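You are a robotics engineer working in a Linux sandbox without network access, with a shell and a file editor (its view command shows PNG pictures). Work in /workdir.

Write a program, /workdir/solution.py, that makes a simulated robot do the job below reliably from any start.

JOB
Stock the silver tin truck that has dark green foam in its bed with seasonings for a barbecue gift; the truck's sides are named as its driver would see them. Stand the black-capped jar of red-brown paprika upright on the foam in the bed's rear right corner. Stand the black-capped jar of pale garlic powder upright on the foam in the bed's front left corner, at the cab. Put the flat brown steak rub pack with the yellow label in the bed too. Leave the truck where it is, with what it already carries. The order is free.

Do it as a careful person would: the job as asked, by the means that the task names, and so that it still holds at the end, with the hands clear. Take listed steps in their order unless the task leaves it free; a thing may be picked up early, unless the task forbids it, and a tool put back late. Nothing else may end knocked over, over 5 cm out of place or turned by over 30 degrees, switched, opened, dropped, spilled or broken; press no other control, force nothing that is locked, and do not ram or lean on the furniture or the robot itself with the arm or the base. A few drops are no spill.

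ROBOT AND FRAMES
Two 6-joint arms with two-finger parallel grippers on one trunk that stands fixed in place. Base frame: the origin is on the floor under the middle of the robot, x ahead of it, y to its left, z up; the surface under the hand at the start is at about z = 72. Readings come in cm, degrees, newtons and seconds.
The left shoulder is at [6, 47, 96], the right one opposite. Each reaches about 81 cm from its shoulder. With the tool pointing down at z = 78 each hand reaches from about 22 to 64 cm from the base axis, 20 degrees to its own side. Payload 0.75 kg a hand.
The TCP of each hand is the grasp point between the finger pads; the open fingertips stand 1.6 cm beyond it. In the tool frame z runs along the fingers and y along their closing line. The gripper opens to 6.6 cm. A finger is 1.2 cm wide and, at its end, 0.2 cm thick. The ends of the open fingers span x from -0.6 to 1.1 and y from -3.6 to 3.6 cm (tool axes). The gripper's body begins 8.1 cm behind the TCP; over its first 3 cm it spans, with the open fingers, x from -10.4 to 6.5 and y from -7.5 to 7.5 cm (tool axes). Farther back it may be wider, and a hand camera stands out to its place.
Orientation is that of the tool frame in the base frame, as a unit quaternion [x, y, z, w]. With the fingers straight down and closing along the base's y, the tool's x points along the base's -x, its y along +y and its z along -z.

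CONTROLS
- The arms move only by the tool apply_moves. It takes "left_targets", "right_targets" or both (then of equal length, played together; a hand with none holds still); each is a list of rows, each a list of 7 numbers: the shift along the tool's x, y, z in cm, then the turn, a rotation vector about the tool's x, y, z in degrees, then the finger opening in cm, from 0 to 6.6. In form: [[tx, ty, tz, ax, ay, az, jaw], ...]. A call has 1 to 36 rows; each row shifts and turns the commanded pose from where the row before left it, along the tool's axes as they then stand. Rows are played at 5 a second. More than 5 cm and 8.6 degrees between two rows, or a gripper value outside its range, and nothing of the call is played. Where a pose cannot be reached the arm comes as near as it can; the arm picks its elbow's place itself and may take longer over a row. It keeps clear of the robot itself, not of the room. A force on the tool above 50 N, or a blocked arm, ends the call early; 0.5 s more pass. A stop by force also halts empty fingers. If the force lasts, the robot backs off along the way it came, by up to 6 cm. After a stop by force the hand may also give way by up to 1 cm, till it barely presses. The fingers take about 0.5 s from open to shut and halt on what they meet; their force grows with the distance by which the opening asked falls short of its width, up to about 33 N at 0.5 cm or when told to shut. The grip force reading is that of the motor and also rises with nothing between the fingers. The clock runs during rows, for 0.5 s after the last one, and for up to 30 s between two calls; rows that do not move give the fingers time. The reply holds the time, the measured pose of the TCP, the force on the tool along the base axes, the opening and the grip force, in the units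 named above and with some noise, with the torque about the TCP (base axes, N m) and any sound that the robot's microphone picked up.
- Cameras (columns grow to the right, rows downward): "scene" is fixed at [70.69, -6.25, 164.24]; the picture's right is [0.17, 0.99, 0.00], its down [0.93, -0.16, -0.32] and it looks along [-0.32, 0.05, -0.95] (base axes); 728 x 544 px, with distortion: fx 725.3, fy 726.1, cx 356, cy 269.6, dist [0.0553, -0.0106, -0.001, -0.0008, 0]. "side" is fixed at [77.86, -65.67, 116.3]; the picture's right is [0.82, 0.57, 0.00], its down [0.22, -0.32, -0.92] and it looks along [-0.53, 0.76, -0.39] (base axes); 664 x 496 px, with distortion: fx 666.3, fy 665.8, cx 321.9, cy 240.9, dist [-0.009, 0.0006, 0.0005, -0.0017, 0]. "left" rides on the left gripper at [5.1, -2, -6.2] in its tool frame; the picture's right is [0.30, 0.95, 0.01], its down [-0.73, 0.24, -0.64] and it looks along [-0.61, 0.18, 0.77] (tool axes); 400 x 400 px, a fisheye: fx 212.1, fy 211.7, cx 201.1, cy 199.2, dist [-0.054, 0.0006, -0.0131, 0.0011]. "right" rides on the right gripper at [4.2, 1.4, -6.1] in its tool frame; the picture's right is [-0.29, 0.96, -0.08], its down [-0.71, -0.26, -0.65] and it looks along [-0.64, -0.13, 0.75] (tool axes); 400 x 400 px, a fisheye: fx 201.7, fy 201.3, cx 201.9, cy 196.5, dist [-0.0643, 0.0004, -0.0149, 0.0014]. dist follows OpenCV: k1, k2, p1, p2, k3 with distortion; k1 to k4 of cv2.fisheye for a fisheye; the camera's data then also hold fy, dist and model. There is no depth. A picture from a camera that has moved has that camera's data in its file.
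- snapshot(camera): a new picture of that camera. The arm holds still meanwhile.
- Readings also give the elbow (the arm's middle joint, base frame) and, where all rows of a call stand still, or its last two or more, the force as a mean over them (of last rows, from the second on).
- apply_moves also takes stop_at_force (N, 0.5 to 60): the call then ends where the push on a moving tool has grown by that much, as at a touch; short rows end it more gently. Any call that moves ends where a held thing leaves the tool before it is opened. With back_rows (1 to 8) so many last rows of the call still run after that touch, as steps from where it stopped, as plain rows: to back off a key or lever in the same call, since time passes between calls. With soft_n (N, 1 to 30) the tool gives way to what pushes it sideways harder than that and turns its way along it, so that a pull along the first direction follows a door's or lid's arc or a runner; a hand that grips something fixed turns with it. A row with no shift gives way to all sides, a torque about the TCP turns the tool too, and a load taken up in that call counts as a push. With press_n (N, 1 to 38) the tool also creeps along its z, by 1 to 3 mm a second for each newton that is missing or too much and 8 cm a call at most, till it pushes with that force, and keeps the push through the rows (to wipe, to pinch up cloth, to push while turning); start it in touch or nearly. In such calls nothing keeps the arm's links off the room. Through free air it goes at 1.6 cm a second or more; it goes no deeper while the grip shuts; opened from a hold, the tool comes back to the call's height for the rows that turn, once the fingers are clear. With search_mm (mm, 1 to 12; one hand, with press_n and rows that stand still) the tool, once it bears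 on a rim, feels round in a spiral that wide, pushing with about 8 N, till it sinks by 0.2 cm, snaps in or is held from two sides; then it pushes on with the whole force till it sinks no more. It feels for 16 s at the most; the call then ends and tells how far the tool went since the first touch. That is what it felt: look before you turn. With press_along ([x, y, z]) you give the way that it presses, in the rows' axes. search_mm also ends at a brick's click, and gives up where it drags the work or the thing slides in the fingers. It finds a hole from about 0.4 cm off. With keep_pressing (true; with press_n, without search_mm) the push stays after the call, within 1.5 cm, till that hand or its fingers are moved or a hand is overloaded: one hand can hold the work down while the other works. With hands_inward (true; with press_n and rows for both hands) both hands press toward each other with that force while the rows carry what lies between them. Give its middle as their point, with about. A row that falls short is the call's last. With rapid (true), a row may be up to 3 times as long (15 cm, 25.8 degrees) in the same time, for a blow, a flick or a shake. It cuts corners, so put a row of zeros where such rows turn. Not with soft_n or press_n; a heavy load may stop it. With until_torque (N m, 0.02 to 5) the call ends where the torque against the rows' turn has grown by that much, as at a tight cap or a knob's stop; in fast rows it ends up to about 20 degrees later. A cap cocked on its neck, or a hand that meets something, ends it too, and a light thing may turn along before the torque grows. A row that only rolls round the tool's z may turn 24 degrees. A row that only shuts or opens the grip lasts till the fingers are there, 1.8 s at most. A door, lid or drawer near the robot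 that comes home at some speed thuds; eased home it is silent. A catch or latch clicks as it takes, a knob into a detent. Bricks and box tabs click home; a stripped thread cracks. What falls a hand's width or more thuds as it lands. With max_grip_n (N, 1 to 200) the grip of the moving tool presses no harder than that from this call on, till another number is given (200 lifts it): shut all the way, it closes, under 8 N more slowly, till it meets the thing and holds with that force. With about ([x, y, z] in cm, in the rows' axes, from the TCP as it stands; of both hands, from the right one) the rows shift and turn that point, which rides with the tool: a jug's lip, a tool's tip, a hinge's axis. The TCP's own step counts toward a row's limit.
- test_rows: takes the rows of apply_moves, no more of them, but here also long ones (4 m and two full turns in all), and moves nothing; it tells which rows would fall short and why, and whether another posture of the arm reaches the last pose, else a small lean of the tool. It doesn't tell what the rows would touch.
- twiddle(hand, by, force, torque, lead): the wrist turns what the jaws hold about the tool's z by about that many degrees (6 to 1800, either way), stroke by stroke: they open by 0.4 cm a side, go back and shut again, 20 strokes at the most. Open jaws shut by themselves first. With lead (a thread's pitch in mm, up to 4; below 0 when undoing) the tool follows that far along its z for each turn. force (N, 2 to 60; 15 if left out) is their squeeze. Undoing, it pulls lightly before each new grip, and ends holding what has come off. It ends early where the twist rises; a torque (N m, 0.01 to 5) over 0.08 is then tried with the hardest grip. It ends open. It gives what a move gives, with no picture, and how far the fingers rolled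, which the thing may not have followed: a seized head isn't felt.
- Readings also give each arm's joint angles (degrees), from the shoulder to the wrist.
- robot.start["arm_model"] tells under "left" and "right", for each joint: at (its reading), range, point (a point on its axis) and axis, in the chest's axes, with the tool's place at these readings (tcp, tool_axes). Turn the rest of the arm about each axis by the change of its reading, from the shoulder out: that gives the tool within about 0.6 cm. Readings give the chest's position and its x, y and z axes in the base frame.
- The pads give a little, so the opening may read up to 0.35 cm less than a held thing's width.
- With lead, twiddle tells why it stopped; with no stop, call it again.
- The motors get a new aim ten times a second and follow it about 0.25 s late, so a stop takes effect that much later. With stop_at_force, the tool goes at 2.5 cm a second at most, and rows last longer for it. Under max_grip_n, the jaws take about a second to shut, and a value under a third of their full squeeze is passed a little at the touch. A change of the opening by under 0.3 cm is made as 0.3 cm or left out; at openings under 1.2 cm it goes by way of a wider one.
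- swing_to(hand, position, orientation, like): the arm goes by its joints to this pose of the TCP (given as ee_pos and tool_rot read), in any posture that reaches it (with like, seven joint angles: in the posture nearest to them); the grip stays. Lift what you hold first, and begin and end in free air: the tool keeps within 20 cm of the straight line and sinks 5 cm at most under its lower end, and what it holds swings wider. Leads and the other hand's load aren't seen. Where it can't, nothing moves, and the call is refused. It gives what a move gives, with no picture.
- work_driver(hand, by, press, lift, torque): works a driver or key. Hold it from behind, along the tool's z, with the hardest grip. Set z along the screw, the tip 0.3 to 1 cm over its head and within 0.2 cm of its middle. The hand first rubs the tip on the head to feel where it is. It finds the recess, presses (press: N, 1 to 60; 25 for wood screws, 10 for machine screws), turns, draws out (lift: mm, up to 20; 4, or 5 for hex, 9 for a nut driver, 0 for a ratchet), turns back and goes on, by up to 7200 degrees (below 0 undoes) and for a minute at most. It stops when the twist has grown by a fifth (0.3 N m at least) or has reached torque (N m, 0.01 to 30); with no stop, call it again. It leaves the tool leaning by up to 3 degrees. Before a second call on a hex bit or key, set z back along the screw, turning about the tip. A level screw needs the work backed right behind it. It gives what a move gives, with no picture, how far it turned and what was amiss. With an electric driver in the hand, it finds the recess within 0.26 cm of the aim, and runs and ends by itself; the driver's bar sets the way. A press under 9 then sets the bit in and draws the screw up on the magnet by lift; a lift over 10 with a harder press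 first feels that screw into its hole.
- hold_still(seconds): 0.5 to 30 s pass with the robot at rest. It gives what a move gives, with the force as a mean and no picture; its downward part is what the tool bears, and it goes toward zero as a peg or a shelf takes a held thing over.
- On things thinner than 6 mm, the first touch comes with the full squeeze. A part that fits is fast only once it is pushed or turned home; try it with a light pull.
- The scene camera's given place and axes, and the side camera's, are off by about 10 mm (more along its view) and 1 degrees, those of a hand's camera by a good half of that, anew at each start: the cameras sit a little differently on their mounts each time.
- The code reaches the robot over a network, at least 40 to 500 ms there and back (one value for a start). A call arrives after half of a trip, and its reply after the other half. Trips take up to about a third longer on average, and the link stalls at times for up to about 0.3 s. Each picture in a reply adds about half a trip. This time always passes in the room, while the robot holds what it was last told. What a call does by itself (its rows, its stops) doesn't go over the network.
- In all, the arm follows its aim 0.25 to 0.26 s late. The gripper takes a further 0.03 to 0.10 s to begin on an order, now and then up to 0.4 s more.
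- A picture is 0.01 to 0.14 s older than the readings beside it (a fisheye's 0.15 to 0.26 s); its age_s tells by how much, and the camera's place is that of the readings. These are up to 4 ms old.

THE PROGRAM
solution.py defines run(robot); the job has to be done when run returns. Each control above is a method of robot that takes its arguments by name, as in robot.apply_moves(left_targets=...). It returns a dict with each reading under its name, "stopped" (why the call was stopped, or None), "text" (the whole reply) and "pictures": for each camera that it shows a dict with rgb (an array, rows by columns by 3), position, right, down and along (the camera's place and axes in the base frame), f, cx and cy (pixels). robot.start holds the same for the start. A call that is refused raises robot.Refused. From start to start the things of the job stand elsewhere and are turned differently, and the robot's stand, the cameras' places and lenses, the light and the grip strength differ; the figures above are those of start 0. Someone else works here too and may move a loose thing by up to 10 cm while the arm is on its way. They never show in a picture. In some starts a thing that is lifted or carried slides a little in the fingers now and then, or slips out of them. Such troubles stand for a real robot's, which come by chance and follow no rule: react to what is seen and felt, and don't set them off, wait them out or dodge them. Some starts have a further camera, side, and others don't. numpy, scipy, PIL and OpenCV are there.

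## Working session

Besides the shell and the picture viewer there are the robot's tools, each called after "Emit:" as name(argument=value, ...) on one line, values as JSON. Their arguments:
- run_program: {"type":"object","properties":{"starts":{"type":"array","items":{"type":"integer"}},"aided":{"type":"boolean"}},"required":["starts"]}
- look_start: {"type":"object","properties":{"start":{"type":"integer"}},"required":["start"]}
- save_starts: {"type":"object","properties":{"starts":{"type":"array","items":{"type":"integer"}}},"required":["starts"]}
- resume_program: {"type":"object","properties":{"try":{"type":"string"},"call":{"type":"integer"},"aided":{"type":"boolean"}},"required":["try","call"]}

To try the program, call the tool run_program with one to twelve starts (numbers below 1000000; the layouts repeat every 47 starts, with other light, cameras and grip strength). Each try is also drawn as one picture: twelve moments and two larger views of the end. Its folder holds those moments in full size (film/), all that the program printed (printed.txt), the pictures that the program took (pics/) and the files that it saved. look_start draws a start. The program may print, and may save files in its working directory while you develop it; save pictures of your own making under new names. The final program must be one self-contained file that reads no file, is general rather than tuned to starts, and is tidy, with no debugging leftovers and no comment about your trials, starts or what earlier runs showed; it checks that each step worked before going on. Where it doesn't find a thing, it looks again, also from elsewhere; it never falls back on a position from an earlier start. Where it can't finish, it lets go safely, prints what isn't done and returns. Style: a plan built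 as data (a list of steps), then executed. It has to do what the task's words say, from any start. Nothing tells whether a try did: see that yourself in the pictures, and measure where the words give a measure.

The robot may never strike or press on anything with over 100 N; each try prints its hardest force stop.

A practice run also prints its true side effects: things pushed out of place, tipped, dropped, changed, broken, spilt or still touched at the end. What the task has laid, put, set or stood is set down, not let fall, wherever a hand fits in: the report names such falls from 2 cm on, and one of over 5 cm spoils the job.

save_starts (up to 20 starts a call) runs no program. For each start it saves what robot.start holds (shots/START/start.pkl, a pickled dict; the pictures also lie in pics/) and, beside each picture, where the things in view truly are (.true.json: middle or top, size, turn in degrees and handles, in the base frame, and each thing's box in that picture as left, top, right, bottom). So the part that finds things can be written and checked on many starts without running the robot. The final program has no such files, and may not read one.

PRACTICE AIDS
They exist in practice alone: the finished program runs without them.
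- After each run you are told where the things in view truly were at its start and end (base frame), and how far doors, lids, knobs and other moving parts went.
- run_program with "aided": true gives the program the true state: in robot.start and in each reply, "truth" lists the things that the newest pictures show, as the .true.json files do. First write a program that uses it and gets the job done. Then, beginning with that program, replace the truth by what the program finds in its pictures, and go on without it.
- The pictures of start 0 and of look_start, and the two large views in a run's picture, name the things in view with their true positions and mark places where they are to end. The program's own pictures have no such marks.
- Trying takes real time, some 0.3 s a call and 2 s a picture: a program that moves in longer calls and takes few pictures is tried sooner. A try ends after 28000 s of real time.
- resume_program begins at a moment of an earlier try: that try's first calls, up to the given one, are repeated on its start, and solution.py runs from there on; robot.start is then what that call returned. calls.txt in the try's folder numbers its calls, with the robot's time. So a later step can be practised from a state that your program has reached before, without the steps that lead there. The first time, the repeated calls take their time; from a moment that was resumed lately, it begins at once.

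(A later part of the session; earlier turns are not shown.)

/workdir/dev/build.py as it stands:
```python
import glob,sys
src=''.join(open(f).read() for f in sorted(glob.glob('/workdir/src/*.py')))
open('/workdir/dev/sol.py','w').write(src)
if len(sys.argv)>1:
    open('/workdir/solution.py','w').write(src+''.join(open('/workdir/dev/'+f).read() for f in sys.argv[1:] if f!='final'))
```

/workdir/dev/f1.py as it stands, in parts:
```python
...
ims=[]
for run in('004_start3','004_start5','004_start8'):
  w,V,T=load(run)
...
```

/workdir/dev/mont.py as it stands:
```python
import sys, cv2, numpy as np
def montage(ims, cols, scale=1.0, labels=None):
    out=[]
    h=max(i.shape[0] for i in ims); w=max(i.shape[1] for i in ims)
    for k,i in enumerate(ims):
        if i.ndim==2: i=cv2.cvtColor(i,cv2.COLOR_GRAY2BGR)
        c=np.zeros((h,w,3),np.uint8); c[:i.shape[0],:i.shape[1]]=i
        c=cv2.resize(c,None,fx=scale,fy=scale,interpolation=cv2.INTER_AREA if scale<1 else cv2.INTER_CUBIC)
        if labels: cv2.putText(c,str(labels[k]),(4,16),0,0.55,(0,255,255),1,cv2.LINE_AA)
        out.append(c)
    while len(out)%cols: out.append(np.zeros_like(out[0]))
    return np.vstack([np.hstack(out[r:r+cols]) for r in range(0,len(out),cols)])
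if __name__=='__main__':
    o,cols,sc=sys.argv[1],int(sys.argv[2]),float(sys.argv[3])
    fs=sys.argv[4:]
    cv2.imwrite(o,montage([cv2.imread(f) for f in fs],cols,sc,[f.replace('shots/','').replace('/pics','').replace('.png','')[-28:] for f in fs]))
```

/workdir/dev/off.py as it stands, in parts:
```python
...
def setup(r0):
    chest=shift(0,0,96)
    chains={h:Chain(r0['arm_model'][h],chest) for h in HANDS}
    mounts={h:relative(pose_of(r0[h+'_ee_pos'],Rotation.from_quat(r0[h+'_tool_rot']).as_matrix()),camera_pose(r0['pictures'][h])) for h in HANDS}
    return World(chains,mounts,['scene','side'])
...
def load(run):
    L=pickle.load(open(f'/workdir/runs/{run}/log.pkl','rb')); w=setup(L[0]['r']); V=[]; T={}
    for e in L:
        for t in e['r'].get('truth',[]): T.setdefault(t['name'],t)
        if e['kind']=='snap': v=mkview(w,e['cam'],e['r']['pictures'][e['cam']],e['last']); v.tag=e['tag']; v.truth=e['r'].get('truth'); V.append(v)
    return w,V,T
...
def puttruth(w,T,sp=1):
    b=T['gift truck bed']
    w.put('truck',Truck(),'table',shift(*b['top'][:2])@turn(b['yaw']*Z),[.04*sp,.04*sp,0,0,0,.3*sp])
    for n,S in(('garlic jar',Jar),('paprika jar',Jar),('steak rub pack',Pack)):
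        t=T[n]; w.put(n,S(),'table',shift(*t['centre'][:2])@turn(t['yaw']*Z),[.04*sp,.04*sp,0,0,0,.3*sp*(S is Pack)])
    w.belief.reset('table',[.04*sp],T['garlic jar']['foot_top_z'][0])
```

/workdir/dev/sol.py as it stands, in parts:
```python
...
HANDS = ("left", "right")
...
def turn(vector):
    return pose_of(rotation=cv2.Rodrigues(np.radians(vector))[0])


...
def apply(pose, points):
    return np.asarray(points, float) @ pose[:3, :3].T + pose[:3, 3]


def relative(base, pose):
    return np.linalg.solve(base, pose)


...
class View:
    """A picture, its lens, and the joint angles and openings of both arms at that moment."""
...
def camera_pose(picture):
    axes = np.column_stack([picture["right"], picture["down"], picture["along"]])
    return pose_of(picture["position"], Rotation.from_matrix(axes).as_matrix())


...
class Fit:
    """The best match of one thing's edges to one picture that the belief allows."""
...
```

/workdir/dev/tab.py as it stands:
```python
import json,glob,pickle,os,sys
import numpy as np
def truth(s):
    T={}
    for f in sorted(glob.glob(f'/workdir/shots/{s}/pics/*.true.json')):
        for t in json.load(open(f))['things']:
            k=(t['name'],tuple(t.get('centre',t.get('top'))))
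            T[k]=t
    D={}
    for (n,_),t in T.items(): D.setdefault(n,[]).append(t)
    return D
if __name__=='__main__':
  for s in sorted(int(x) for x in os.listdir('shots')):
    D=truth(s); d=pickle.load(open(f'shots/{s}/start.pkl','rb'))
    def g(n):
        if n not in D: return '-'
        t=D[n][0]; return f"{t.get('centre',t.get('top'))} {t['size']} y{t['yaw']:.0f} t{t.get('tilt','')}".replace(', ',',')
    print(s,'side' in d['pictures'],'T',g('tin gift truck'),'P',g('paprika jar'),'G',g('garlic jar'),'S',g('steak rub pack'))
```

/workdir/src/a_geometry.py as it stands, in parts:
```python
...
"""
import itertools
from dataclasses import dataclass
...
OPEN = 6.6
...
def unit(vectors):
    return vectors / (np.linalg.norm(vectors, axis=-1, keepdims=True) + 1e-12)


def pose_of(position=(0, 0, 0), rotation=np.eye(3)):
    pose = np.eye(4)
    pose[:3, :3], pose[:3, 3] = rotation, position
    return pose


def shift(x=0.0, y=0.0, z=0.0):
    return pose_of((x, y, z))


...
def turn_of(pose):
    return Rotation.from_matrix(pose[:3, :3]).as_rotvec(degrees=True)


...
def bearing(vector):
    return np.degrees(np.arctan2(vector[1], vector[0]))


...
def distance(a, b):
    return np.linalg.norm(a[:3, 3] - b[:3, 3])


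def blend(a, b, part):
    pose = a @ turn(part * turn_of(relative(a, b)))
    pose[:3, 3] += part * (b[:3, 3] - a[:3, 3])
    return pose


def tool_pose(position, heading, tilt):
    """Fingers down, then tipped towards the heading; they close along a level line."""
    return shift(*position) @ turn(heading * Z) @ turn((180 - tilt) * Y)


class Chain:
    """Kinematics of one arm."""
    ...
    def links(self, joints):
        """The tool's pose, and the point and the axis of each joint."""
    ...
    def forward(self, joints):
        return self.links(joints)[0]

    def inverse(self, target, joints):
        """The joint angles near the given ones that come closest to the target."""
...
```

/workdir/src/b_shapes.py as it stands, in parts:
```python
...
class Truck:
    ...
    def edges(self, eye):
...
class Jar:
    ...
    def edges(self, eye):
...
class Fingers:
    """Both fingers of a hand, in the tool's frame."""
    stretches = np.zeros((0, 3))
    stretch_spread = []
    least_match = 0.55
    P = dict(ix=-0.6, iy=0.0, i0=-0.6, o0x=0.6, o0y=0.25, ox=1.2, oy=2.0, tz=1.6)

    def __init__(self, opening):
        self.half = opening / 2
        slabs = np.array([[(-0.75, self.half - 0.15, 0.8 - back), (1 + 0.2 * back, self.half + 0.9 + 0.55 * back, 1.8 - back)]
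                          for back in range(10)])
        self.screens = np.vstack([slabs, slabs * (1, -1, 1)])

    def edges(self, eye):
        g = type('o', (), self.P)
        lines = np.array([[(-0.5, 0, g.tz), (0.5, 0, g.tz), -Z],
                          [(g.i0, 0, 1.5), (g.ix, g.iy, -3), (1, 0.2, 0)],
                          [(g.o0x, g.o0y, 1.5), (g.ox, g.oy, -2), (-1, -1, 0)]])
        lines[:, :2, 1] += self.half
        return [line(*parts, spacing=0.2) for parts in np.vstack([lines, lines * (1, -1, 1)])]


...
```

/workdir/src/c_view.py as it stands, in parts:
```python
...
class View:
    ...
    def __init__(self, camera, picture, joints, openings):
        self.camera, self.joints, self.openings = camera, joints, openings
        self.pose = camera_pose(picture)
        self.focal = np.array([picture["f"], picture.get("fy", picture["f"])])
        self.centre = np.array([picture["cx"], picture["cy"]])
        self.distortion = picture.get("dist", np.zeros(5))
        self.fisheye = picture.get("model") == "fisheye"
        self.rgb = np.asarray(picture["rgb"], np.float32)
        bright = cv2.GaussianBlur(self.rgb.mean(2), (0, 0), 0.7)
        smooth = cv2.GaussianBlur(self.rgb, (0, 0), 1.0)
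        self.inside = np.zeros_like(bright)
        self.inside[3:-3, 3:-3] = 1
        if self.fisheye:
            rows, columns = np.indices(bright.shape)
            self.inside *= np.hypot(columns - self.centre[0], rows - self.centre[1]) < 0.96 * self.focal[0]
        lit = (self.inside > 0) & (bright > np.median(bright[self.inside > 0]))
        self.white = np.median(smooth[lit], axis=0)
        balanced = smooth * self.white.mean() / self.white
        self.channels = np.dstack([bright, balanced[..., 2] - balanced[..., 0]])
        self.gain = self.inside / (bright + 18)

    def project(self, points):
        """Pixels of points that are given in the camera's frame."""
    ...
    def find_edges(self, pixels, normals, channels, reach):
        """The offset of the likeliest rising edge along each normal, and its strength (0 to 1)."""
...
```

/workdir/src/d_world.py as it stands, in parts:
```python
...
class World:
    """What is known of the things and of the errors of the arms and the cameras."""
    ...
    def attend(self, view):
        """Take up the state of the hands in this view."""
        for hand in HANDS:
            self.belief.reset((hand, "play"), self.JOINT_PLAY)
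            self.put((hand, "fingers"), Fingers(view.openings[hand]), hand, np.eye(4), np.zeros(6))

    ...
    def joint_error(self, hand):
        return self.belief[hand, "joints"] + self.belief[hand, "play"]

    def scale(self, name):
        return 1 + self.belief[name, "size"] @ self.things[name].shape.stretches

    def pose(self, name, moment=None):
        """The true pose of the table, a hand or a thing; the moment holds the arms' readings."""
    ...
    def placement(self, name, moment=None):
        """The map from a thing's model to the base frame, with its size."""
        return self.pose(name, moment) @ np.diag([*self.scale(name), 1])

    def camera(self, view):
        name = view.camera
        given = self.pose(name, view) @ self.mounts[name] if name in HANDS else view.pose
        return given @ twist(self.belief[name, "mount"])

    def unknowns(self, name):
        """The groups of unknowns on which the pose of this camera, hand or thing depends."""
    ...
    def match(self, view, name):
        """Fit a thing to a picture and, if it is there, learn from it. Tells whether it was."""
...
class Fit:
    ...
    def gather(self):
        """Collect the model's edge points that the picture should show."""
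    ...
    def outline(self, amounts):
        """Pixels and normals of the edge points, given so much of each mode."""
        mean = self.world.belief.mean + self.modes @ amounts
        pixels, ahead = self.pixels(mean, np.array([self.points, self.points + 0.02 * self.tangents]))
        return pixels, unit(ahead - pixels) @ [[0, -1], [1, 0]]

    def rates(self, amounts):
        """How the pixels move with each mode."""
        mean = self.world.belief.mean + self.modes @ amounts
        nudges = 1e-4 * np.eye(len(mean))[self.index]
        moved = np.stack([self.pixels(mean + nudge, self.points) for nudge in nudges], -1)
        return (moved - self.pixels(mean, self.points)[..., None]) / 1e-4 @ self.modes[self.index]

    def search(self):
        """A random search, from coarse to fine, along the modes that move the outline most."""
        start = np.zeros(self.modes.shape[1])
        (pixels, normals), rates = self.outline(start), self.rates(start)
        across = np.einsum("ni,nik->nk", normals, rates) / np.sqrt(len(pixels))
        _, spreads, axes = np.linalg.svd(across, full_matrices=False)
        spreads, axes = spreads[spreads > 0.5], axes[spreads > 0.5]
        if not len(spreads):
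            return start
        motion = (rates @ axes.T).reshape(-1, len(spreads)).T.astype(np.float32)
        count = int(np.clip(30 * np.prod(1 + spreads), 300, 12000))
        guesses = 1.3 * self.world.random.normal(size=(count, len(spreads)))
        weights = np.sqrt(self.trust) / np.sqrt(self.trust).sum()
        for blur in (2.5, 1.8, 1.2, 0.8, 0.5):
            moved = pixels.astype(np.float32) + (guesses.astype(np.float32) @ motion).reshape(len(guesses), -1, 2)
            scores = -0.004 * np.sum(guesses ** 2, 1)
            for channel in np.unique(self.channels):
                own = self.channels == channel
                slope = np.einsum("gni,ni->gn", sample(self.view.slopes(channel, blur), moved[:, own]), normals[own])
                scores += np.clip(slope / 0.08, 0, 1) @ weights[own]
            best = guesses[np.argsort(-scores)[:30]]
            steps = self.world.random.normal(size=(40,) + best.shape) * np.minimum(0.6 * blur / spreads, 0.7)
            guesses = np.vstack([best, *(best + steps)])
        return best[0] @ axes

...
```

View /workdir/view/m1.png

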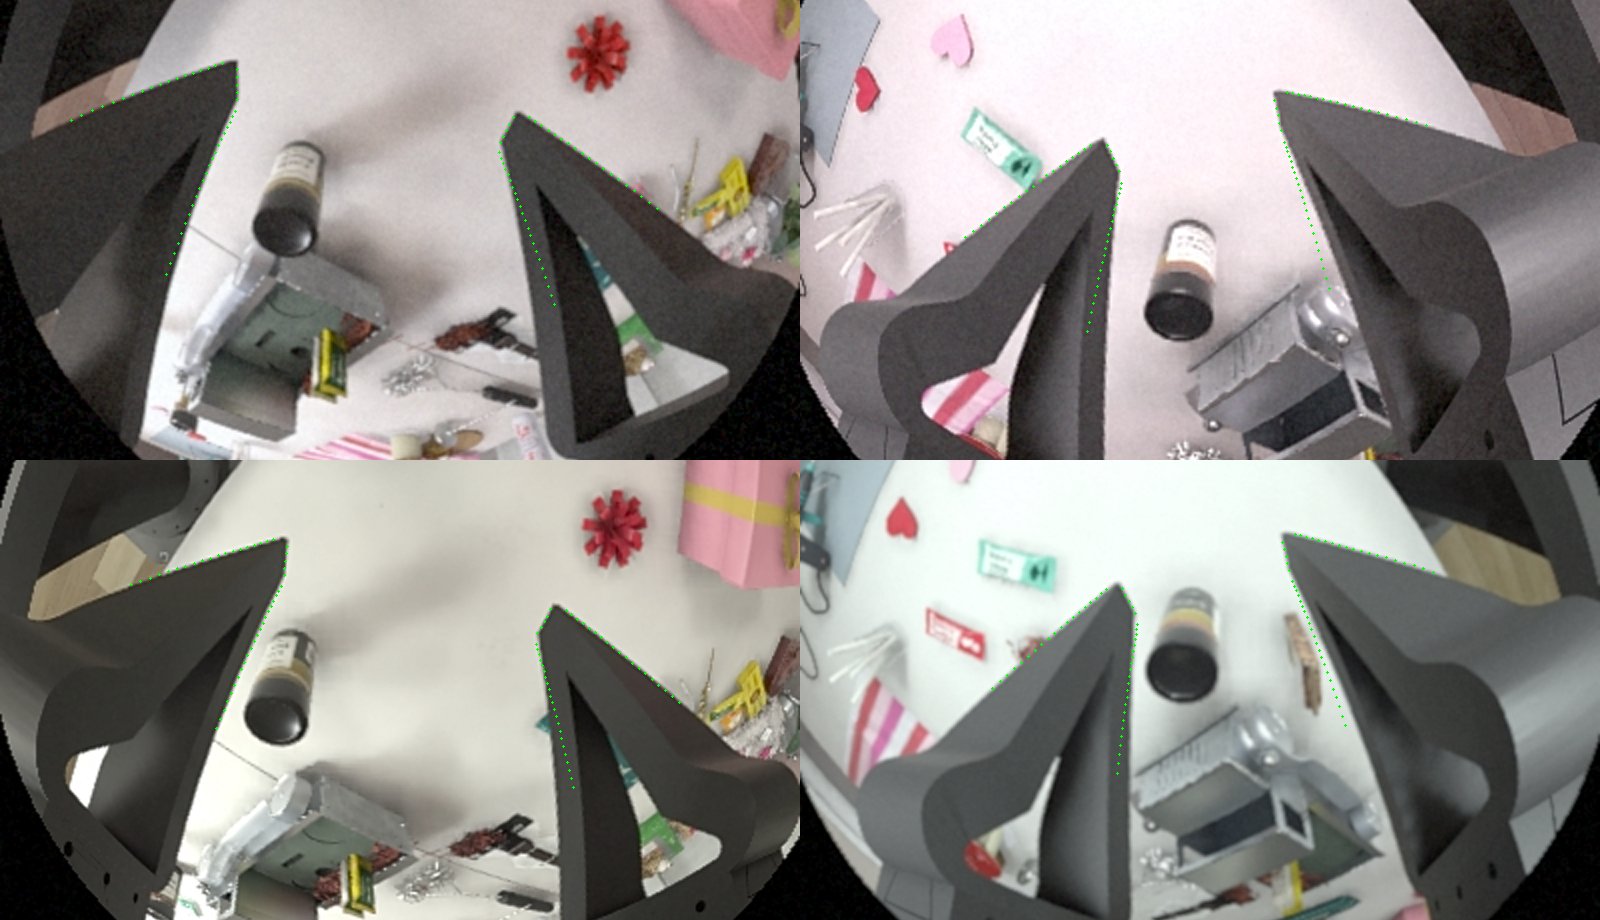

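```bash
cd /workdir && python3 - <<'E'
p='src/c_view.py'; s=open(p).read()
s=s.replace('''            self.inside *= np.hypot(columns - self.centre[0], rows - self.centre[1]) < 0.96 * self.focal[0]
''','''            rim = np.linalg.norm(self.project(apply(turn(62 * Y), Z)) - self.centre)
            self.inside *= np.hypot(columns - self.centre[0], rows - self.centre[1]) < rim
''')
open(p,'w').write(s)
p='src/b_shapes.py'; s=open(p).read()
s=s.replace("P = dict(ix=-0.6, iy=0.0, i0=-0.6,","P = dict(ix=-1.15, iy=0.0, i0=-0.6,")
open(p,'w').write(s)
E
python3 dev/build.py; cat > dev/ba.py <<'E'
from off import *
import os
SH=[Truck,Jar,Pack,Fingers]
if os.path.exists('shape.pkl'):
    for S,P in zip(SH,pickle.load(open('shape.pkl','rb'))): S.P.update({k:v for k,v in P.items() if k in S.P})
FIX={'tz4','iy'}
PN=[(S,k) for S in SH for k in S.P if not(S is Fingers and k in('tz','iy'))]
RUNS=[]
def names(v): return ([(v.camera,'fingers')] if v.camera in HANDS and v.openings[v.camera]>6 and v.i%4==0 else [])+['truck','garlic jar','paprika jar','steak rub pack']
for run in('004_start3','004_start5','004_start8'):
    w,V,T=load(run); puttruth(w,T); w.attend(V[0]); m0,c0=w.belief.mean.copy(),w.belief.cov.copy()
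    V.sort(key=lambda v:{'clear':0,'truck':1}.get(v.tag,2))
    for i,v in enumerate(V): v.i=i
    if os.path.exists(run+'.st'): w.belief.mean=pickle.load(open(run+'.st','rb'))
    else:
      for v in V:
        w.attend(v); o=[]
        for n in names(v): t=time.time(); ok=w.match(v,n); o.append(f"{str(n)[:6]} {'+' if ok else '-'}{w.last.quality:.2f}/{w.last.surprise:.1f}/{time.time()-t:.1f}" if w.last.quality else '')
        if run[-1]=='3' and v.i<20: print(v.camera[0],v.tag[:5],*o)
    RUNS.append((run,w,V,T,m0,c0))
for it in range(int(sys.argv[1])):
    n=len(PN); HS=np.eye(n)/.15**2; bS=np.zeros(n); back=[]; R={}
    for run,w,V,T,m0,c0 in RUNS:
        b=w.belief; N=len(m0); H=np.zeros((N+n,N+n)); g=np.zeros(N+n); pv=1/np.maximum(np.diag(c0),1e-10)
        for v in V:
            w.attend(v); Hv=np.zeros_like(H); gv=np.zeros_like(g)
            for nm in names(v):
                f=Fit.__new__(Fit); f.world,f.view,f.name=w,v,nm; f.gather()
                if f.shown<.3: continue
                f.index=np.concatenate([b.slots[k] for k in dict.fromkeys(w.unknowns(v.camera)+w.unknowns(nm))]); f.index=f.index[pv[f.index]<1e9]; f.modes=np.eye(N); z=np.zeros(N)
                u,nr=f.outline(z); rc=3 if it==0 else 2; off,st=v.find_edges(u,nr,f.channels,rc); J=np.zeros((len(u),N+n)); J[:,:N]=np.einsum('ni,nik->nk',nr,f.rates(z))
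                sh=w.things[nm].shape; M=relative(w.camera(v),w.placement(nm,v))
                for j,(S,k) in enumerate(PN):
                    if isinstance(sh,S):
                        S.P[k]+=1e-6; P=np.vstack([e.points for e in sh.edges(f.eye)]); S.P[k]-=1e-6
                        if len(P)==len(f.seen): J[:,N+j]=((v.project(apply(M,P[f.seen]))-u)*nr).sum(1)/1e-6
                W=f.trust*st/(1+(off/(.5*rc))**2)**2; Hv+=(J.T*W)@J; gv+=(J.T*W)@off
                R.setdefault(type(sh).__name__,[]).append(np.c_[f.points,off,st,f.owner,np.full(len(u),np.linalg.norm(f.eye))])
            if v.camera in HANDS:
                p=b.slots[v.camera,'play']; K=Hv[:,p]@np.linalg.inv(Hv[np.ix_(p,p)]+np.diag(pv[p])); gv-=K@gv[p]; Hv-=K@Hv[p]; Hv[p]=0; Hv[:,p]=0; gv[p]=0
            H+=Hv; g+=gv
        H[:N,:N]+=np.diag(pv); g[:N]+=pv*(m0-b.mean); A=np.linalg.inv(H[:N,:N])
        HS+=H[N:,N:]-H[N:,:N]@A@H[:N,N:]; bS+=g[N:]-H[N:,:N]@A@g[:N]; back.append((A,g[:N],H[:N,N:]))
    d=np.linalg.solve(HS,bS)
    for (S,k),x in zip(PN,d): S.P[k]+=x
    for (run,w,*_),(A,g,C) in zip(RUNS,back): w.belief.mean=w.belief.mean+A@(g-C@d); w.belief.cov=A
    print(it,abs(d).max().round(3),{k:round(float((np.vstack(r)[:,4]*(abs(np.vstack(r)[:,3])<.7)).mean()),2) for k,r in R.items()},flush=True)
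for S in SH: print({k:round(float(v),2) for k,v in S.P.items()})
pickle.dump([S.P for S in SH],open('shape.pkl','wb')); pickle.dump(R,open('res.pkl','wb'))
for run,w,V,T,*_ in RUNS:
    pickle.dump(w.belief.mean,open(run+'.st','wb')); b=w.belief
    print(run,'table',b['table'],T['garlic jar']['foot_top_z'][0],'foam',w.pose('truck')[2,3].round(2),T['gift truck bed']['top'][2],T['gift truck bed']['size'],b['truck','size'].round(3)*100,b['truck','pose'])
    for n in('garlic jar','paprika jar','steak rub pack'): print('  ',n,b[n,'pose'][[0,1,5]],w.scale(n)*100,T[n]['size'])
    for h in HANDS: print('  ',h,b[h,'joints'],b[h,'mount'])
E
cd dev && rm -f *.st shape.pkl; time OMP_NUM_THREADS=1 python3 ba.py 8
```

```text
s clear truck +0.79/2.1/0.4 garlic +0.53/1.0/0.1 paprik +0.80/1.0/0.1 steak  +0.47/1.4/0.0
s clear truck +0.73/0.7/0.2 garlic +0.70/0.8/0.1 paprik +0.72/1.3/0.1 steak  +0.83/2.2/0.0
l truck truck +0.77/1.4/0.2 garlic +0.47/3.0/0.0  
l truck truck -0.83/7.6/0.1 garlic -0.26/4.2/0.0  steak  +0.66/5.4/0.0
l truck ('left +0.64/1.0/0.0 truck -0.95/6.3/0.1  paprik -0.27/4.1/0.0 steak  +0.77/3.1/0.0
l truck truck -0.32/4.6/0.1  paprik +0.70/1.9/0.0 steak  -0.12/0.4/0.0
l truck truck +0.91/5.3/0.1  paprik +0.86/3.5/0.0 
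l truck truck +0.44/4.0/0.1   
l truck ('left +0.65/0.4/0.0 truck -0.49/6.1/0.1  paprik -0.88/8.6/0.0 steak  -0.45/9.0/0.0
l truck truck +0.45/3.0/0.1 garlic -0.09/1.3/0.0 paprik -0.35/2.5/0.0 steak  -0.02/0.7/0.0
l truck truck +0.65/5.4/0.1 garlic +0.97/2.1/0.0 paprik +0.46/1.7/0.0 steak  +0.56/0.6/0.0
l truck truck +0.44/3.8/0.1 garlic +0.67/3.1/0.0 paprik -0.28/2.0/0.0 
l truck ('left -0.54/0.3/0.0 truck -0.16/5.0/0.1 garlic +0.50/1.3/0.0 paprik -0.40/0.4/0.0 
l truck truck +0.44/5.4/0.1  paprik -0.16/0.4/0.0 steak  -0.03/0.3/0.0
l truck truck +0.49/5.3/0.1 garlic -0.21/0.8/0.0  
r truck truck +0.74/1.0/0.3  paprik +0.73/3.1/0.0 steak  +0.40/1.4/0.0
r truck ('righ +0.61/3.9/0.1 truck +0.65/4.0/0.1   
r truck truck -0.78/6.0/0.1 garlic +0.96/4.4/0.1  
r truck truck -0.37/4.4/0.1 garlic +0.99/3.4/0.1  
r truck truck +0.82/2.9/0.1 garlic +0.83/1.9/0.0  Traceback (most recent call last):
  File "/workdir/dev/ba.py", line 38, in <module>
    R.setdefault(type(sh).__name__,[]).append(np.c_[f.points,off,st,f.owner,np.full(len(u),np.linalg.norm(f.eye))])
                                              ~~~~~^^^^^^^^^^^^^^^^^^^^^^^^^^^^^^^^^^^^^^^^^^^^^^^^^^^^^^^^^^^^^^^
    res = self.concatenate(tuple(objs), axis=axis)
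ValueError: all the input array dimensions except for the concatenation axis must match exactly, but along dimension 0, the array at index 0 has size 388 and the array at index 3 has size 440

real	0m21.945s
user	0m19.423s
sys	0m2.075s
```

```bash
cd /workdir/dev && python3 - <<'E'
s=open('ba.py').read()
s=s.replace("f.owner,np","f.owner[f.seen],np")
s=s.replace("RUNS=[]","RUNS=[]; World.JOINT_PLAY=np.array(World.JOINT_PLAY)*float(sys.argv[2])")
s=s.replace("w.belief.mean=pickle.load(open(run+'.st','rb'))\n","""
      w.belief.mean,PL=pickle.load(open(run+'.st','rb'))
      for v,p in zip(V,PL): v.play=p
""")
s=s.replace("        if run[-1]=='3' and v.i<20","        v.play=w.belief[v.camera,'play'] if v.camera in HANDS else None\n        if run[-1]=='3' and v.i<16")
s=s.replace("w.attend(v); Hv=np.zeros_like(H); gv=np.zeros_like(g)\n","w.attend(v); Hv=np.zeros_like(H); gv=np.zeros_like(g)\n            if v.camera in HANDS: b.mean[b.slots[v.camera,'play']]=v.play\n")
s=s.replace("K=Hv[:,p]@np.linalg.inv(Hv[np.ix_(p,p)]+np.diag(pv[p]));","gv[p]-=pv[p]*v.play; Ai=np.linalg.inv(Hv[np.ix_(p,p)]+np.diag(pv[p])); Hp=Hv[p].copy(); Hp[:,p]=0; v.back=(Ai,gv[p].copy(),Hp); b.mean[p]=0; K=Hv[:,p]@Ai;")
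s=s.replace("for (run,w,*_),(A,g,C) in zip(RUNS,back): w.belief.mean=w.belief.mean+A@(g-C@d); w.belief.cov=A","""for (run,w,V,*_),(A,g,C) in zip(RUNS,back):
        dx=A@(g-C@d); w.belief.mean=w.belief.mean+dx; w.belief.cov=A
        for v in V:
            if v.camera in HANDS: v.play=v.play+v.back[0]@(v.back[1]-v.back[2]@np.r_[dx,d])""")
s=s.replace("pickle.dump(w.belief.mean,","pickle.dump((w.belief.mean,[v.play for v in V]),")
s=s.replace("b[h,'mount'])","b[h,'mount'],'play',np.std([v.play for v in V if v.camera==h and v.tag=='truck'],0))")
open('ba.py','w').write(s)
E
rm -f *.st shape.pkl; time OMP_NUM_THREADS=1 python3 ba.py 8 6
```

```text
s clear truck +0.79/2.1/0.5 garlic +0.53/1.0/0.1 paprik +0.80/1.0/0.1 steak  +0.47/1.4/0.0
s clear truck +0.73/0.7/0.2 garlic +0.70/0.8/0.1 paprik +0.72/1.3/0.1 steak  +0.83/2.2/0.0
l truck truck +0.77/1.4/0.2 garlic +0.46/2.9/0.0  
l truck truck +0.84/3.0/0.1 garlic +0.67/1.9/0.0  steak  +0.54/1.3/0.0
l truck ('left +0.65/1.5/0.0 truck +0.94/1.0/0.1  paprik -0.26/0.6/0.0 steak  +0.71/2.1/0.0
l truck truck +0.87/4.4/0.1  paprik +0.57/2.3/0.0 steak  +0.76/1.5/0.0
l truck truck +0.91/3.0/0.1  paprik +0.84/2.8/0.0 
l truck truck +0.90/3.2/0.1   
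l truck ('left +0.66/0.3/0.0 truck +0.84/1.9/0.1  paprik +0.97/1.3/0.0 steak  +0.72/1.5/0.0
l truck truck +0.77/2.1/0.1 garlic -0.32/0.4/0.0 paprik +0.67/1.8/0.0 steak  +0.54/1.0/0.0
l truck truck +0.75/1.2/0.1 garlic +0.94/2.8/0.0 paprik +0.50/2.3/0.0 steak  +0.53/0.7/0.0
l truck truck +0.78/2.1/0.1 garlic +1.00/1.1/0.0 paprik +0.76/4.1/0.0 
l truck ('left +0.64/0.4/0.0 truck -0.77/8.0/0.1 garlic +0.76/4.5/0.0 paprik -0.90/6.1/0.0 steak  -0.39/4.3/0.0
l truck truck +0.82/2.8/0.1  paprik +0.72/0.9/0.0 steak  +0.80/1.6/0.0
l truck truck +0.77/1.6/0.1 garlic +0.47/1.7/0.0  
r truck truck +0.74/0.9/0.3  paprik +0.70/2.5/0.0 steak  +0.46/2.1/0.0
0 0.229 {'Truck': 0.4, 'Jar': 0.37, 'Pack': 0.32, 'Fingers': 0.54}
1 0.116 {'Truck': 0.59, 'Jar': 0.5, 'Pack': 0.45, 'Fingers': 0.66}
2 0.111 {'Truck': 0.62, 'Jar': 0.53, 'Pack': 0.49, 'Fingers': 0.7}
3 0.167 {'Truck': 0.63, 'Jar': 0.55, 'Pack': 0.5, 'Fingers': 0.7}
4 0.13 {'Truck': 0.63, 'Jar': 0.56, 'Pack': 0.5, 'Fingers': 0.71}
5 0.1 {'Truck': 0.64, 'Jar': 0.58, 'Pack': 0.51, 'Fingers': 0.7}
6 0.131 {'Truck': 0.62, 'Jar': 0.59, 'Pack': 0.51, 'Fingers': 0.7}
7 0.116 {'Truck': 0.61, 'Jar': 0.59, 'Pack': 0.51, 'Fingers': 0.7}
{'wy': 5.28, 'wz': 1.21, 'oy': 6.47, 'oz': 1.62, 'xr': -8.0, 'tz': 1.27, 'cx0': 8.05, 'cx1': 13.04, 'cy': 5.32, 'cz': 6.64, 'hx': 18.19, 'hy': 5.21, 'hz': 2.96, 's0': 0.58, 's1': 4.47, 'sy0': -2.1, 'sy1': -1.26, 'ox': 2.24, 'oyy': 2.49, 'orr': 1.2, 'fx': 5.84, 'fy': 2.65, 'fr': 2.04, 'bx': -8.31, 'by': 5.11, 'bz': -4.19, 'ex': -8.12, 'sz': -0.16}
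{'r': 1.88, 'cr': 1.96, 'h': 9.14, 'rho': -0.12, 'cz': 7.3, 'b0': 4.46, 'b1': 6.3, 'frho': 0.17}
{'w': 1.68, 't': 0.5, 'h': 8.1, 'rho': 0.03, 'fw': 1.74, 'ft': 0.18, 'fh': 8.73}
{'ix': -1.12, 'iy': 0.0, 'i0': -0.19, 'o0x': 0.87, 'o0y': 0.05, 'ox': 1.61, 'oy': 1.54, 'tz': 1.6}
004_start3 table [72.17] 72.2 foam 76.78 76.8 [15.7, 10.2] [1.3] [-0.03 -0.01  0.    0.    0.    0.31]
   garlic jar [-0.01 -0.01  0.  ] [102.29 102.29 100.  ] [4.1, 4.1, 9.0]
   paprika jar [ 0.01 -0.02  0.  ] [99.02 99.02 97.98] [4.0, 4.0, 8.8]
   steak rub pack [-0.   -0.01 -0.08] [ 95.45 100.    98.26] [3.6, 1.2, 8.9]
   left [-0.18  0.79 -0.67 -0.15  0.92 -1.61] [ 0.16 -0.21  0.98 -0.57  0.48 -0.75] play [0.17 0.26 0.14 0.61 1.05 0.88]
   right [ 0.05 -0.17  0.64 -0.37 -0.45  1.3 ] [ 0.34  0.01 -0.27 -0.52  0.64  0.34] play [0.13 0.23 0.09 0.49 0.97 1.  ]
004_start5 table [71.43] 71.4 foam 75.88 75.9 [15.3, 9.9] [-2.] [ 0.06  0.01  0.    0.    0.   -0.47]
   garlic jar [-0.08 -0.01  0.  ] [99.56 99.56 96.62] [4.0, 4.0, 8.8]
   paprika jar [ 0.02 -0.05  0.  ] [103.85 103.85 101.92] [4.1, 4.1, 9.2]
   steak rub pack [-0.02 -0.04 -0.12] [100.63 100.    98.09] [3.7, 1.2, 8.9]
   left [ 2.54  0.5   0.07 -5.9  -1.89  1.85] [-0.12  0.05 -0.35 -0.33  0.41  0.51] play [0.08 0.07 0.07 0.39 0.17 0.26]
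   right [ 0.02  0.7  -0.7  -0.25  0.95 -2.45] [ 0.07 -0.12 -0.32 -0.21 -0.15  0.41] play [0.1  0.05 0.04 0.19 0.19 0.12]
004_start8 table [72.65] 72.6 foam 77.28 77.3 [15.9, 10.3] [1.8] [-0.04 -0.03  0.    0.    0.    0.32]
   garlic jar [0.05 0.03 0.  ] [102.91 102.91 100.55] [4.1, 4.1, 9.1]
   paprika jar [-0.02  0.    0.  ] [94.52 94.52 94.02] [3.9, 3.9, 8.5]
   steak rub pack [ 0.03 -0.02  0.44] [103.65 100.   101.72] [3.7, 1.2, 9.3]
   left [-0.41 -0.29  0.91  1.79 -1.74 -1.42] [ 0.32  0.27 -0.02 -0.65 -0.43 -0.5 ] play [0.07 0.07 0.06 0.22 0.17 0.17]
   right [ 0.31  0.03  0.72 -0.8  -1.19 -1.24] [ 0.88 -0.    0.25 -0.13 -0.7   0.22] play [0.06 0.07 0.02 0.25 0.15 0.27]
real	1m28.074s
user	1m25.566s
sys	0m1.991s
```

```bash
cd /workdir/dev && cat > f2.py <<'E'
from off import *
for run in ('004_start3','004_start8'):
    w,V,T=load(run); L=pickle.load(open(f'../runs/{run}/log.pkl','rb')); O=list(V)
    V.sort(key=lambda v:{'clear':0,'truck':1}.get(v.tag,2)); m,PL=pickle.load(open(run+'.st','rb'))
    for v,p in zip(V,PL): v.play=p
    S=[(i,e) for i,e in enumerate(L) if e['kind']=='snap']
    for v,(i,e) in zip(O,S):
        if v.camera=='left' and v.tag=='truck':
            G=[x for x in L[:i] if x['kind']=='go' and x['h']=='left']
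            print(v.play.round(1),(G[-1]['q']-G[-2]['q']).round(0),(v.joints['left']-G[-1]['q']).round(1),e['r']['pictures']['left'].get('age_s'),G[-1]['r']['time_s'])
E
python3 f2.py
```

```text
[ 0.1  0.2  0.1 -0.3  0.2  0. ] [ 12.  15. -26.   7.  -2.  24.] [-0.   0.1 -0.   0.  -0.   0. ] 0.245 17.0
[-0.2 -0.1  0.1  0.5 -0.  -0.4] [  0.   0.   6.   0. -22.   0.] [ 0.  -0.1  0.1 -0.  -0.   0. ] 0.226 18.5
[ 0.   0.1  0.2  0.3  0.6 -0.2] [  0.   1.   0.  -0. -15.   0.] [ 0.  -0.1  0.1  0.1 -0.2 -0.1] 0.248 19.8
[ 0.1  0.6  0.2 -0.1 -0.5  0.1] [ 0. -1. -4.  0.  7.  0.] [-0.1 -0.1  0.   0.   0.  -0.1] 0.237 20.8
[ 0.1 -0.1  0.   0.7  0.5  0.2] [ -0.   2.   9.   1. -28.  -1.] [ 0.  -0.1  0.1  0.3 -0.3 -0.3] 0.236 22.1
[-0.  -0.  -0.   0.3 -0.9 -1.1] [  7.  -1.   1. -33.  22.  59.] [ 0.   0.   0.  -0.  -0.   0.2] 0.227 23.7
[ 0.3 -0.2  0.  -1.1 -0.6  2.3] [ -14.   -2.    1.   66.   -0. -116.] [-0.1  0.1  0.   0.3  0.1 -0.3] 0.232 26.2
[-0.4 -0.1 -0.   1.5 -0.4  0.5] [  7.   1.  -7. -33.  16.  -1.] [-0.  -0.   0.  -0.   0.  -0.1] 0.225 28.0
[-0.  -0.1 -0.3  0.1  0.3  0.3] [   0.    0.    4.   -0.  -22. -100.] [-0.1  0.1 -0.1  0.1  0.2 -0.1] 0.236 31.8
[-0.1  0.3  0.1  0.4 -0.6 -0.2] [ 0. -4. -6. -0. 11.  0.] [-0.   0.  -0.2  0.1  0.3 -0.1] 0.225 33.0
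[-0.2 -0.5  0.3  0.2  3.4  0.7] [  0.   7.   6.  -0. -36.   1.] [-0.1  0.  -0.   0.5 -0.1 -0.5] 0.248 34.3
[ 0.   0.1 -0.1 -0.5 -0.5 -1.2] [ 0. -3.  0.  0. 24. 69.] [-0.1 -0.1  0.   0.3  0.1 -0.3] 0.245 37.1
[-0.  -0.2 -0.  -0.4 -0.3 -1. ] [ -0.  -0. -11.   0.  44.  90.] [ 0.  -0.   0.1  0.  -0.   0. ] 0.222 40.6
[ 0.  -0.  -0.1  0.1  0.2 -0. ] [ 11.   8. -17.   6.  -4.  25.] [ 0.   0.1 -0.1  0.1 -0.2  0.1] 0.202 22.8
[ 0.  -0.   0.1  0.  -0.2 -0.1] [  0.   0.   6.   0. -22.   0.] [-0.1  0.   0.5  0.2 -0.9 -0.1] 0.209 25.0
[ 0. -0. -0. -0.  0.  0.] [  0.   1.   1.  -0. -17.   0.] [-0.  -0.   0.1  0.1 -0.5 -0.1] 0.192 27.2
[-0.1 -0.   0.   0.1  0.1  0. ] [ 0. -1. -4.  0.  8.  0.] [-0.  -0.  -0.1  0.   0.   0. ] 0.211 29.1
[-0.1 -0.1  0.  -0.4 -0.  -0.3] [ -0.   2.   9.   2. -29.  -2.] [ 0.   0.1  0.1  0.1 -0.4 -0.1] 0.197 31.3
[ 0.2 -0.1  0.1 -0.4  0.2  0.3] [  8.  -0.   1. -36.  23.  63.] [ 0.1  0.1 -0.  -0.3  0.2  0.4] 0.217 33.9
[ 0.   0.1  0.1  0.3 -0.3 -0.2] [ -15.   -2.    0.   70.    0. -123.] [-0.1  0.1 -0.1  0.4  0.1 -0.5] 0.208 37.4
[ 0.   0.1  0.   0.1 -0.1  0. ] [  8.   0.  -6. -35.  15.   2.] [-0.  -0.   0.1 -0.3 -0.1 -0.3] 0.195 40.1
[ 0.1 -0.1  0.  -0.5  0.1  0.3] [   0.   -0.    4.   -1.  -22. -100.] [-0.1  0.1 -0.   0.4 -0.  -0.3] 0.218 44.7
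[-0.  -0.2 -0.  -0.   0.3  0. ] [-0. -3. -7.  0. 12. -0.] [-0.   0.  -0.3  0.1  0.3 -0.1] 0.204 46.8
[-0.1  0.  -0.  -0.   0.3 -0. ] [  0.   7.   7.   0. -37.  -0.] [-0.   0.3 -0.1  0.3 -0.4 -0.2] 0.21 49.0
[ 0.  -0.   0.1 -0.2 -0.   0.1] [ 0. -3.  0. -1. 24. 70.] [-0.1 -0.  -0.   0.4  0.1 -0.1] 0.219 52.8
[ 0.  -0.  -0.  -0.   0.1 -0.1] [  0.  -0. -10.   0.  44.  90.] [-0.2 -0.1  0.1  0.3 -0.2  0.1] 0.208 57.1
```

```bash
cd /workdir && sed -i 's/^import itertools$/import itertools\nimport time/' src/a_geometry.py && cat > src/f_rig.py <<'E'


# ---------------------------------------------------------------- the robot

class Setback(Exception):
    """A step has not worked."""


class Rig:
    """Moves the hands to true poses, allowing for the friction in the joints, and takes pictures."""

    def __init__(self, robot):
        self.robot, start = robot, robot.start
        chest = pose_of(start["chest position"], np.transpose(start["chest axes"]))
        self.chains = {hand: Chain(start["arm_model"][hand], chest) for hand in HANDS}
        self.fixed_cameras = [name for name in ("scene", "side") if name in start["pictures"]]
        self.jaws = dict.fromkeys(HANDS, OPEN)
        self.lead = {hand: np.zeros(6) for hand in HANDS}
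        self.read(start)
        self.mounts = {hand: relative(chain.forward(self.joints[hand]), camera_pose(start["pictures"][hand]))
                       for hand, chain in self.chains.items()}
        self.world = World(self.chains, self.mounts, self.fixed_cameras)

    def read(self, reply):
        self.joints, self.openings = {}, {}
        for hand, chain in self.chains.items():
            tool = pose_of(reply[f"{hand}_ee_pos"], Rotation.from_quat(reply[f"{hand}_tool_rot"]).as_matrix())
            self.joints[hand] = chain.inverse(tool, np.array(reply[f"{hand}_joint angles"])[chain.used])
            self.openings[hand] = reply[f"{hand}_opening"]

    def tool(self, hand):
        return self.world.pose(hand, self)

    def snapshot(self, camera):
        time.sleep(0.7)     # a picture is older than its readings, so the arm has to be at rest
        picture = self.robot.snapshot(camera=camera)["pictures"][camera]
        if camera in HANDS:
            tool = camera_pose(picture) @ np.linalg.inv(self.mounts[camera])
            self.joints[camera] = self.chains[camera].inverse(tool, self.joints[camera])
        view = View(camera, picture, dict(self.joints), dict(self.openings))
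        self.world.attend(view)
        return view

    def friction(self, hand):
        """By how much each joint's command has to lead before the joint moves."""
        points = self.chains[hand].links(self.joints[hand])[1]
        stretch = np.linalg.norm((points[4] - points[1])[:2])
        return np.array([0.14, 0.35 + 0.0125 * stretch, 0.42, 0.1, 0.16, 0.14])

    def follow(self, hand, path, **options):
        """Lead the joints along a path of readings."""
        chain, friction = self.chains[hand], self.friction(hand)
        lead = self.lead[hand]
        reached = turning_point = self.joints[hand]
        commands = [reached + lead]
        for joints in path:
            moves = np.abs(joints - reached) > 0.03
            way = np.sign(joints - reached)
            turning_point = np.where(moves & (way * lead < 0), reached, turning_point)
            lead = np.where(moves, way * np.maximum(friction, way * lead), lead)
            if len(commands) == 1:
                commands.append(reached + lead)
            reached = np.where(moves, joints, reached)
            commands.append(reached + lead)
        poses = [chain.forward(command + DROOP) for command in commands + commands[-1:]]
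        rows = [row for a, b in zip(poses, poses[1:]) for row in rows_between(a, b, self.jaws[hand])]
        for first in range(0, len(rows), 36):
            reply = self.robot.apply_moves(**{f"{hand}_targets": rows[first:first + 36]}, **options)
            self.read(reply)
            if reply["stopped"]:
                self.lead[hand] = np.zeros(6)
                raise Setback(f"the {hand} arm was stopped ({reply['stopped']})")
        travel = self.joints[hand] - turning_point
        self.lead[hand] = np.where(np.abs(travel) > 1, np.sign(travel) * friction, commands[-1] - self.joints[hand])

    def move(self, hand, target, step=2.5):
        """Take the hand along a straight line, by about this much in each row."""
        chain, error = self.chains[hand], self.world.joint_error(hand)
        first, start = self.joints[hand] + error, self.tool(hand)
        last = chain.posture(target)
        if last is None:
            raise Setback(f"a pose is out of the {hand} arm's reach")
        count = int(max(distance(start, target) / step, np.abs(last - first).max() / 5)) + 1
        path = []
        for part in (1 - np.cos(np.linspace(0, np.pi, count + 1)[1:])) / 2:
            joints = first + part * (last - first)
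            pose = pose_of(blend(start, target, part)[:3, 3], chain.forward(joints)[:3, :3])
            path.append(chain.inverse(pose, joints) - error)
        self.follow(hand, path)

    def settle(self, hand, target, tolerance=0.12, step=1.0, point=np.eye(4)):
        """Move, then correct until this point of the tool is where the target puts it."""
        for _ in range(6):
            if distance(self.tool(hand) @ point, target @ point) < tolerance:
                return
            self.move(hand, target, step)

    def set_jaws(self, hand, opening, **options):
        self.jaws[hand] = float(opening)
        rows = [[0.0] * 6 + [self.jaws[hand]]] * 4
        self.read(self.robot.apply_moves(**{f"{hand}_targets": rows}, **options))


DROOP = np.array([0, -1.0, -0.3, 0, 0, 0])     # what a command lies above the joint that bears the arm


def rows_between(a, b, jaw):
    """Rows for apply_moves from one pose to another, none of them too long."""
    count = int(max(distance(a, b) / 4.8, np.linalg.norm(turn_of(relative(a, b))) / 8.3)) + 1
    poses = [blend(a, b, part) for part in np.linspace(0, 1, count + 1)]
    steps = [relative(before, after) for before, after in zip(poses, poses[1:])]
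    return [[*step[:3, 3].tolist(), *turn_of(step).tolist(), jaw] for step in steps]
E
cat >> src/a_geometry.py <<'E'

    def posture(self, target):
        """The joint angles, elbow up and wrist bent down, that reach the target, or None."""
        _, points, _ = self.links(self.rest)
        wrist = apply(target @ np.linalg.inv(self.tool), points[4]) - self.shoulder
        upper, fore = np.linalg.norm(points[[2, 4]] - points[[1, 2]], axis=1)
        if not 18 < np.linalg.norm(wrist) < upper + fore - 0.7:
            return None

        def arm_angles(span):
            length = np.linalg.norm(span)
            at_shoulder = np.arccos((upper ** 2 + length ** 2 - fore ** 2) / (2 * upper * length))
            at_elbow = np.arccos((upper ** 2 + fore ** 2 - length ** 2) / (2 * upper * fore))
            return np.array([self.axes[0, 2] * bearing(span),
                             -np.degrees(np.arcsin(span[2] / length) + at_shoulder), -np.degrees(at_elbow)])

        joints = np.r_[self.rest[:3] + arm_angles(wrist) - arm_angles(points[4] - self.shoulder), 0, 0, 0]
        straight, _, axes = self.links(joints)
        frame = np.column_stack([axes[3], axes[4], np.cross(axes[3], axes[4])])
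        bend = Rotation.from_matrix(frame.T @ target[:3, :3] @ straight[:3, :3].T @ frame)
        joints[3:] = bend.as_euler("XYX", degrees=True) * (1, 1, np.sign(axes[3] @ axes[5]))
        return joints if np.all((joints > self.limits[:, 0]) & (joints < self.limits[:, 1])) else None
E
cat > dev/rec.py <<'E'


import pickle
class Recorder:
    def __init__(s,robot): s.r=robot; s.start=robot.start; s.Refused=robot.Refused; s.LOG=[dict(kind='start',r=robot.start)]; s.last=robot.start; s.tag=''; s.T={}; s.tr(robot.start); s.out=open('out.txt','w')
    def pr(s,*a): print(*a,file=s.out,flush=True)
    def tr(s,r):
        s.truth=r.get('truth',[])
        for t in s.truth: s.T[t['name']]=t
    def apply_moves(s,**k):
        r=s.last=s.r.apply_moves(**k); s.tr(r); s.LOG.append(dict(kind='go',r=r,k=k)); return r
    def snapshot(s,camera):
        r=s.r.snapshot(camera=camera); s.tr(r); s.LOG.append(dict(kind='snap',r=r,cam=camera,tag=s.tag,last=s.last)); return r
    def save(s): pickle.dump(s.LOG,open('log.pkl','wb'))
np.set_printoptions(suppress=True,linewidth=200,precision=2)
E
cat > dev/x1.py <<'E'
def run(robot):
    R=Recorder(robot); g=Rig(R); rng=np.random.default_rng(0)
    def within(h,T):
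        for _ in range(40):
            q=g.chains[h].posture(T)
            if q is not None and q[2]>25: return T
            T=shift(*unit(g.chains[h].shoulder-apply(T,-20*Z))*(1,1,0))@T
        return T
    def viewp(h,pt,hd,tilt,d):
        T=tool_pose(pt,hd,tilt); ray=apply(tool_pose((0,0,0),hd,tilt+16),Z)
        return within(h,shift(*(pt-d*ray-(T@g.mounts[h])[:3,3]))@T)
    def park(h): sg=1 if h=='left' else -1; g.move(h,tool_pose((31,44*sg,103),-50*sg,12))
    try:
        for h in HANDS: park(h)
        R.tag='clear'
        for c in g.fixed_cameras+list(HANDS): g.snapshot(c)
        b=R.T['gift truck bed']; pt=apply(shift(*b['top'])@turn(b['yaw']*Z),(2,0,1))
        for h in HANDS:
            R.tag='truck'; rad=bearing(pt-g.chains[h].shoulder)
            for dh,tilt,d in((0,20,27),(-40,35,21),(0,42,21),(45,35,20),(10,10,21)):
                g.move(h,viewp(h,pt,rad+dh*(1 if h=='left' else -1),tilt,d)); g.snapshot(h); R.pr(h,g.joints[h])
            for n in(['garlic jar'] if h=='left' else ['paprika jar','steak rub pack']):
                if n not in R.T: continue
                R.tag=n; c=np.array(R.T[n]['centre']); rad=bearing(c-g.chains[h].shoulder)
                for dh,tilt,d in((45,30,21),(-45,25,19),(-45,15,15)):
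                    try: g.move(h,viewp(h,c,rad+dh,tilt,d)); g.snapshot(h); R.pr(h,n,g.joints[h])
                    except Setback as e: R.pr(e)
            T=within(h,tool_pose(pt+(0,0,16),bearing(pt-g.chains[h].shoulder),30)); T=shift(*-3*T[:3,2]*(1,1,0))@T
            for d in((0,0,0),(0,0,-4),(1.5,0,0),(0,.3,0)):
                T=shift(*d)@T; E=[]
                for k in range(3): g.move(h,T,1.5); E.append(g.tool(h)[:3,3]-T[:3,3])
                R.pr('settle',*E)
            g.move(h,shift(z=8)@T); park(h)
    finally: R.save()
E
python3 dev/build.py rec.py x1.py; cd dev; cat > f3.py <<'E'
from off import *
r=pickle.load(open('../shots/3/start.pkl','rb')); w=setup(r); rng=np.random.default_rng(0)
for h in HANDS:
    ch=w.chains[h]; print(ch.posture(ch.tool),ch.rest)
    for i in range(4):
        T=tool_pose((rng.uniform(25,50),rng.uniform(-10,10),rng.uniform(80,100)),rng.uniform(-80,80),rng.uniform(0,40)); t=time.time(); q=ch.posture(T); t=time.time()-t
        if q is not None: print(q,distance(ch.forward(q),T).round(3),turn_of(relative(ch.forward(q),T)),round(t,4),np.linalg.norm(apply(T,-20*Z)-ch.shoulder).round(1))
    sg=1 if h=='left' else -1; print('park',ch.posture(tool_pose((31,44*sg,103),-50*sg,12)))
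E
python3 f3.py
```

```text
[53.27 23.58 68.45 -0.02 88.94 53.15] [53.27 23.58 68.45 -0.02 88.94 53.15]
[ 51.62  47.32  71.16  24.54  34.17 -42.87] 0.008 [-0. -0.  0.] 0.0008 52.5
[ 57.28  44.33  51.1  -35.49  70.26  72.25] 0.003 [-0.  0.  0.] 0.0004 56.9
[ 63.26  16.24  99.86 -11.32  49.92  37.42] 0.003 [-0.  0.  0.] 0.0004 43.3
park [ -0.46 -25.44 121.4    9.46  76.55 -52.1 ]
[50.84 10.88 78.1  -0.02 91.81 50.77] [50.84 10.88 78.1  -0.02 91.81 50.77]
[ 71.51   9.98 105.58 -23.8   49.94  61.05] 0.001 [-0.  0. -0.] 0.0004 41.2
[53.21 40.46 76.53 -9.16 43.33 23.3 ] 0.002 [-0.  0. -0.] 0.0003 51.0
[ 59.27  27.43  67.81   2.64  70.73 -10.79] 0.004 [ 0.  0. -0.] 0.0003 53.3
park [ -0.46 -25.4  121.37   9.45  76.53 -52.11]
```

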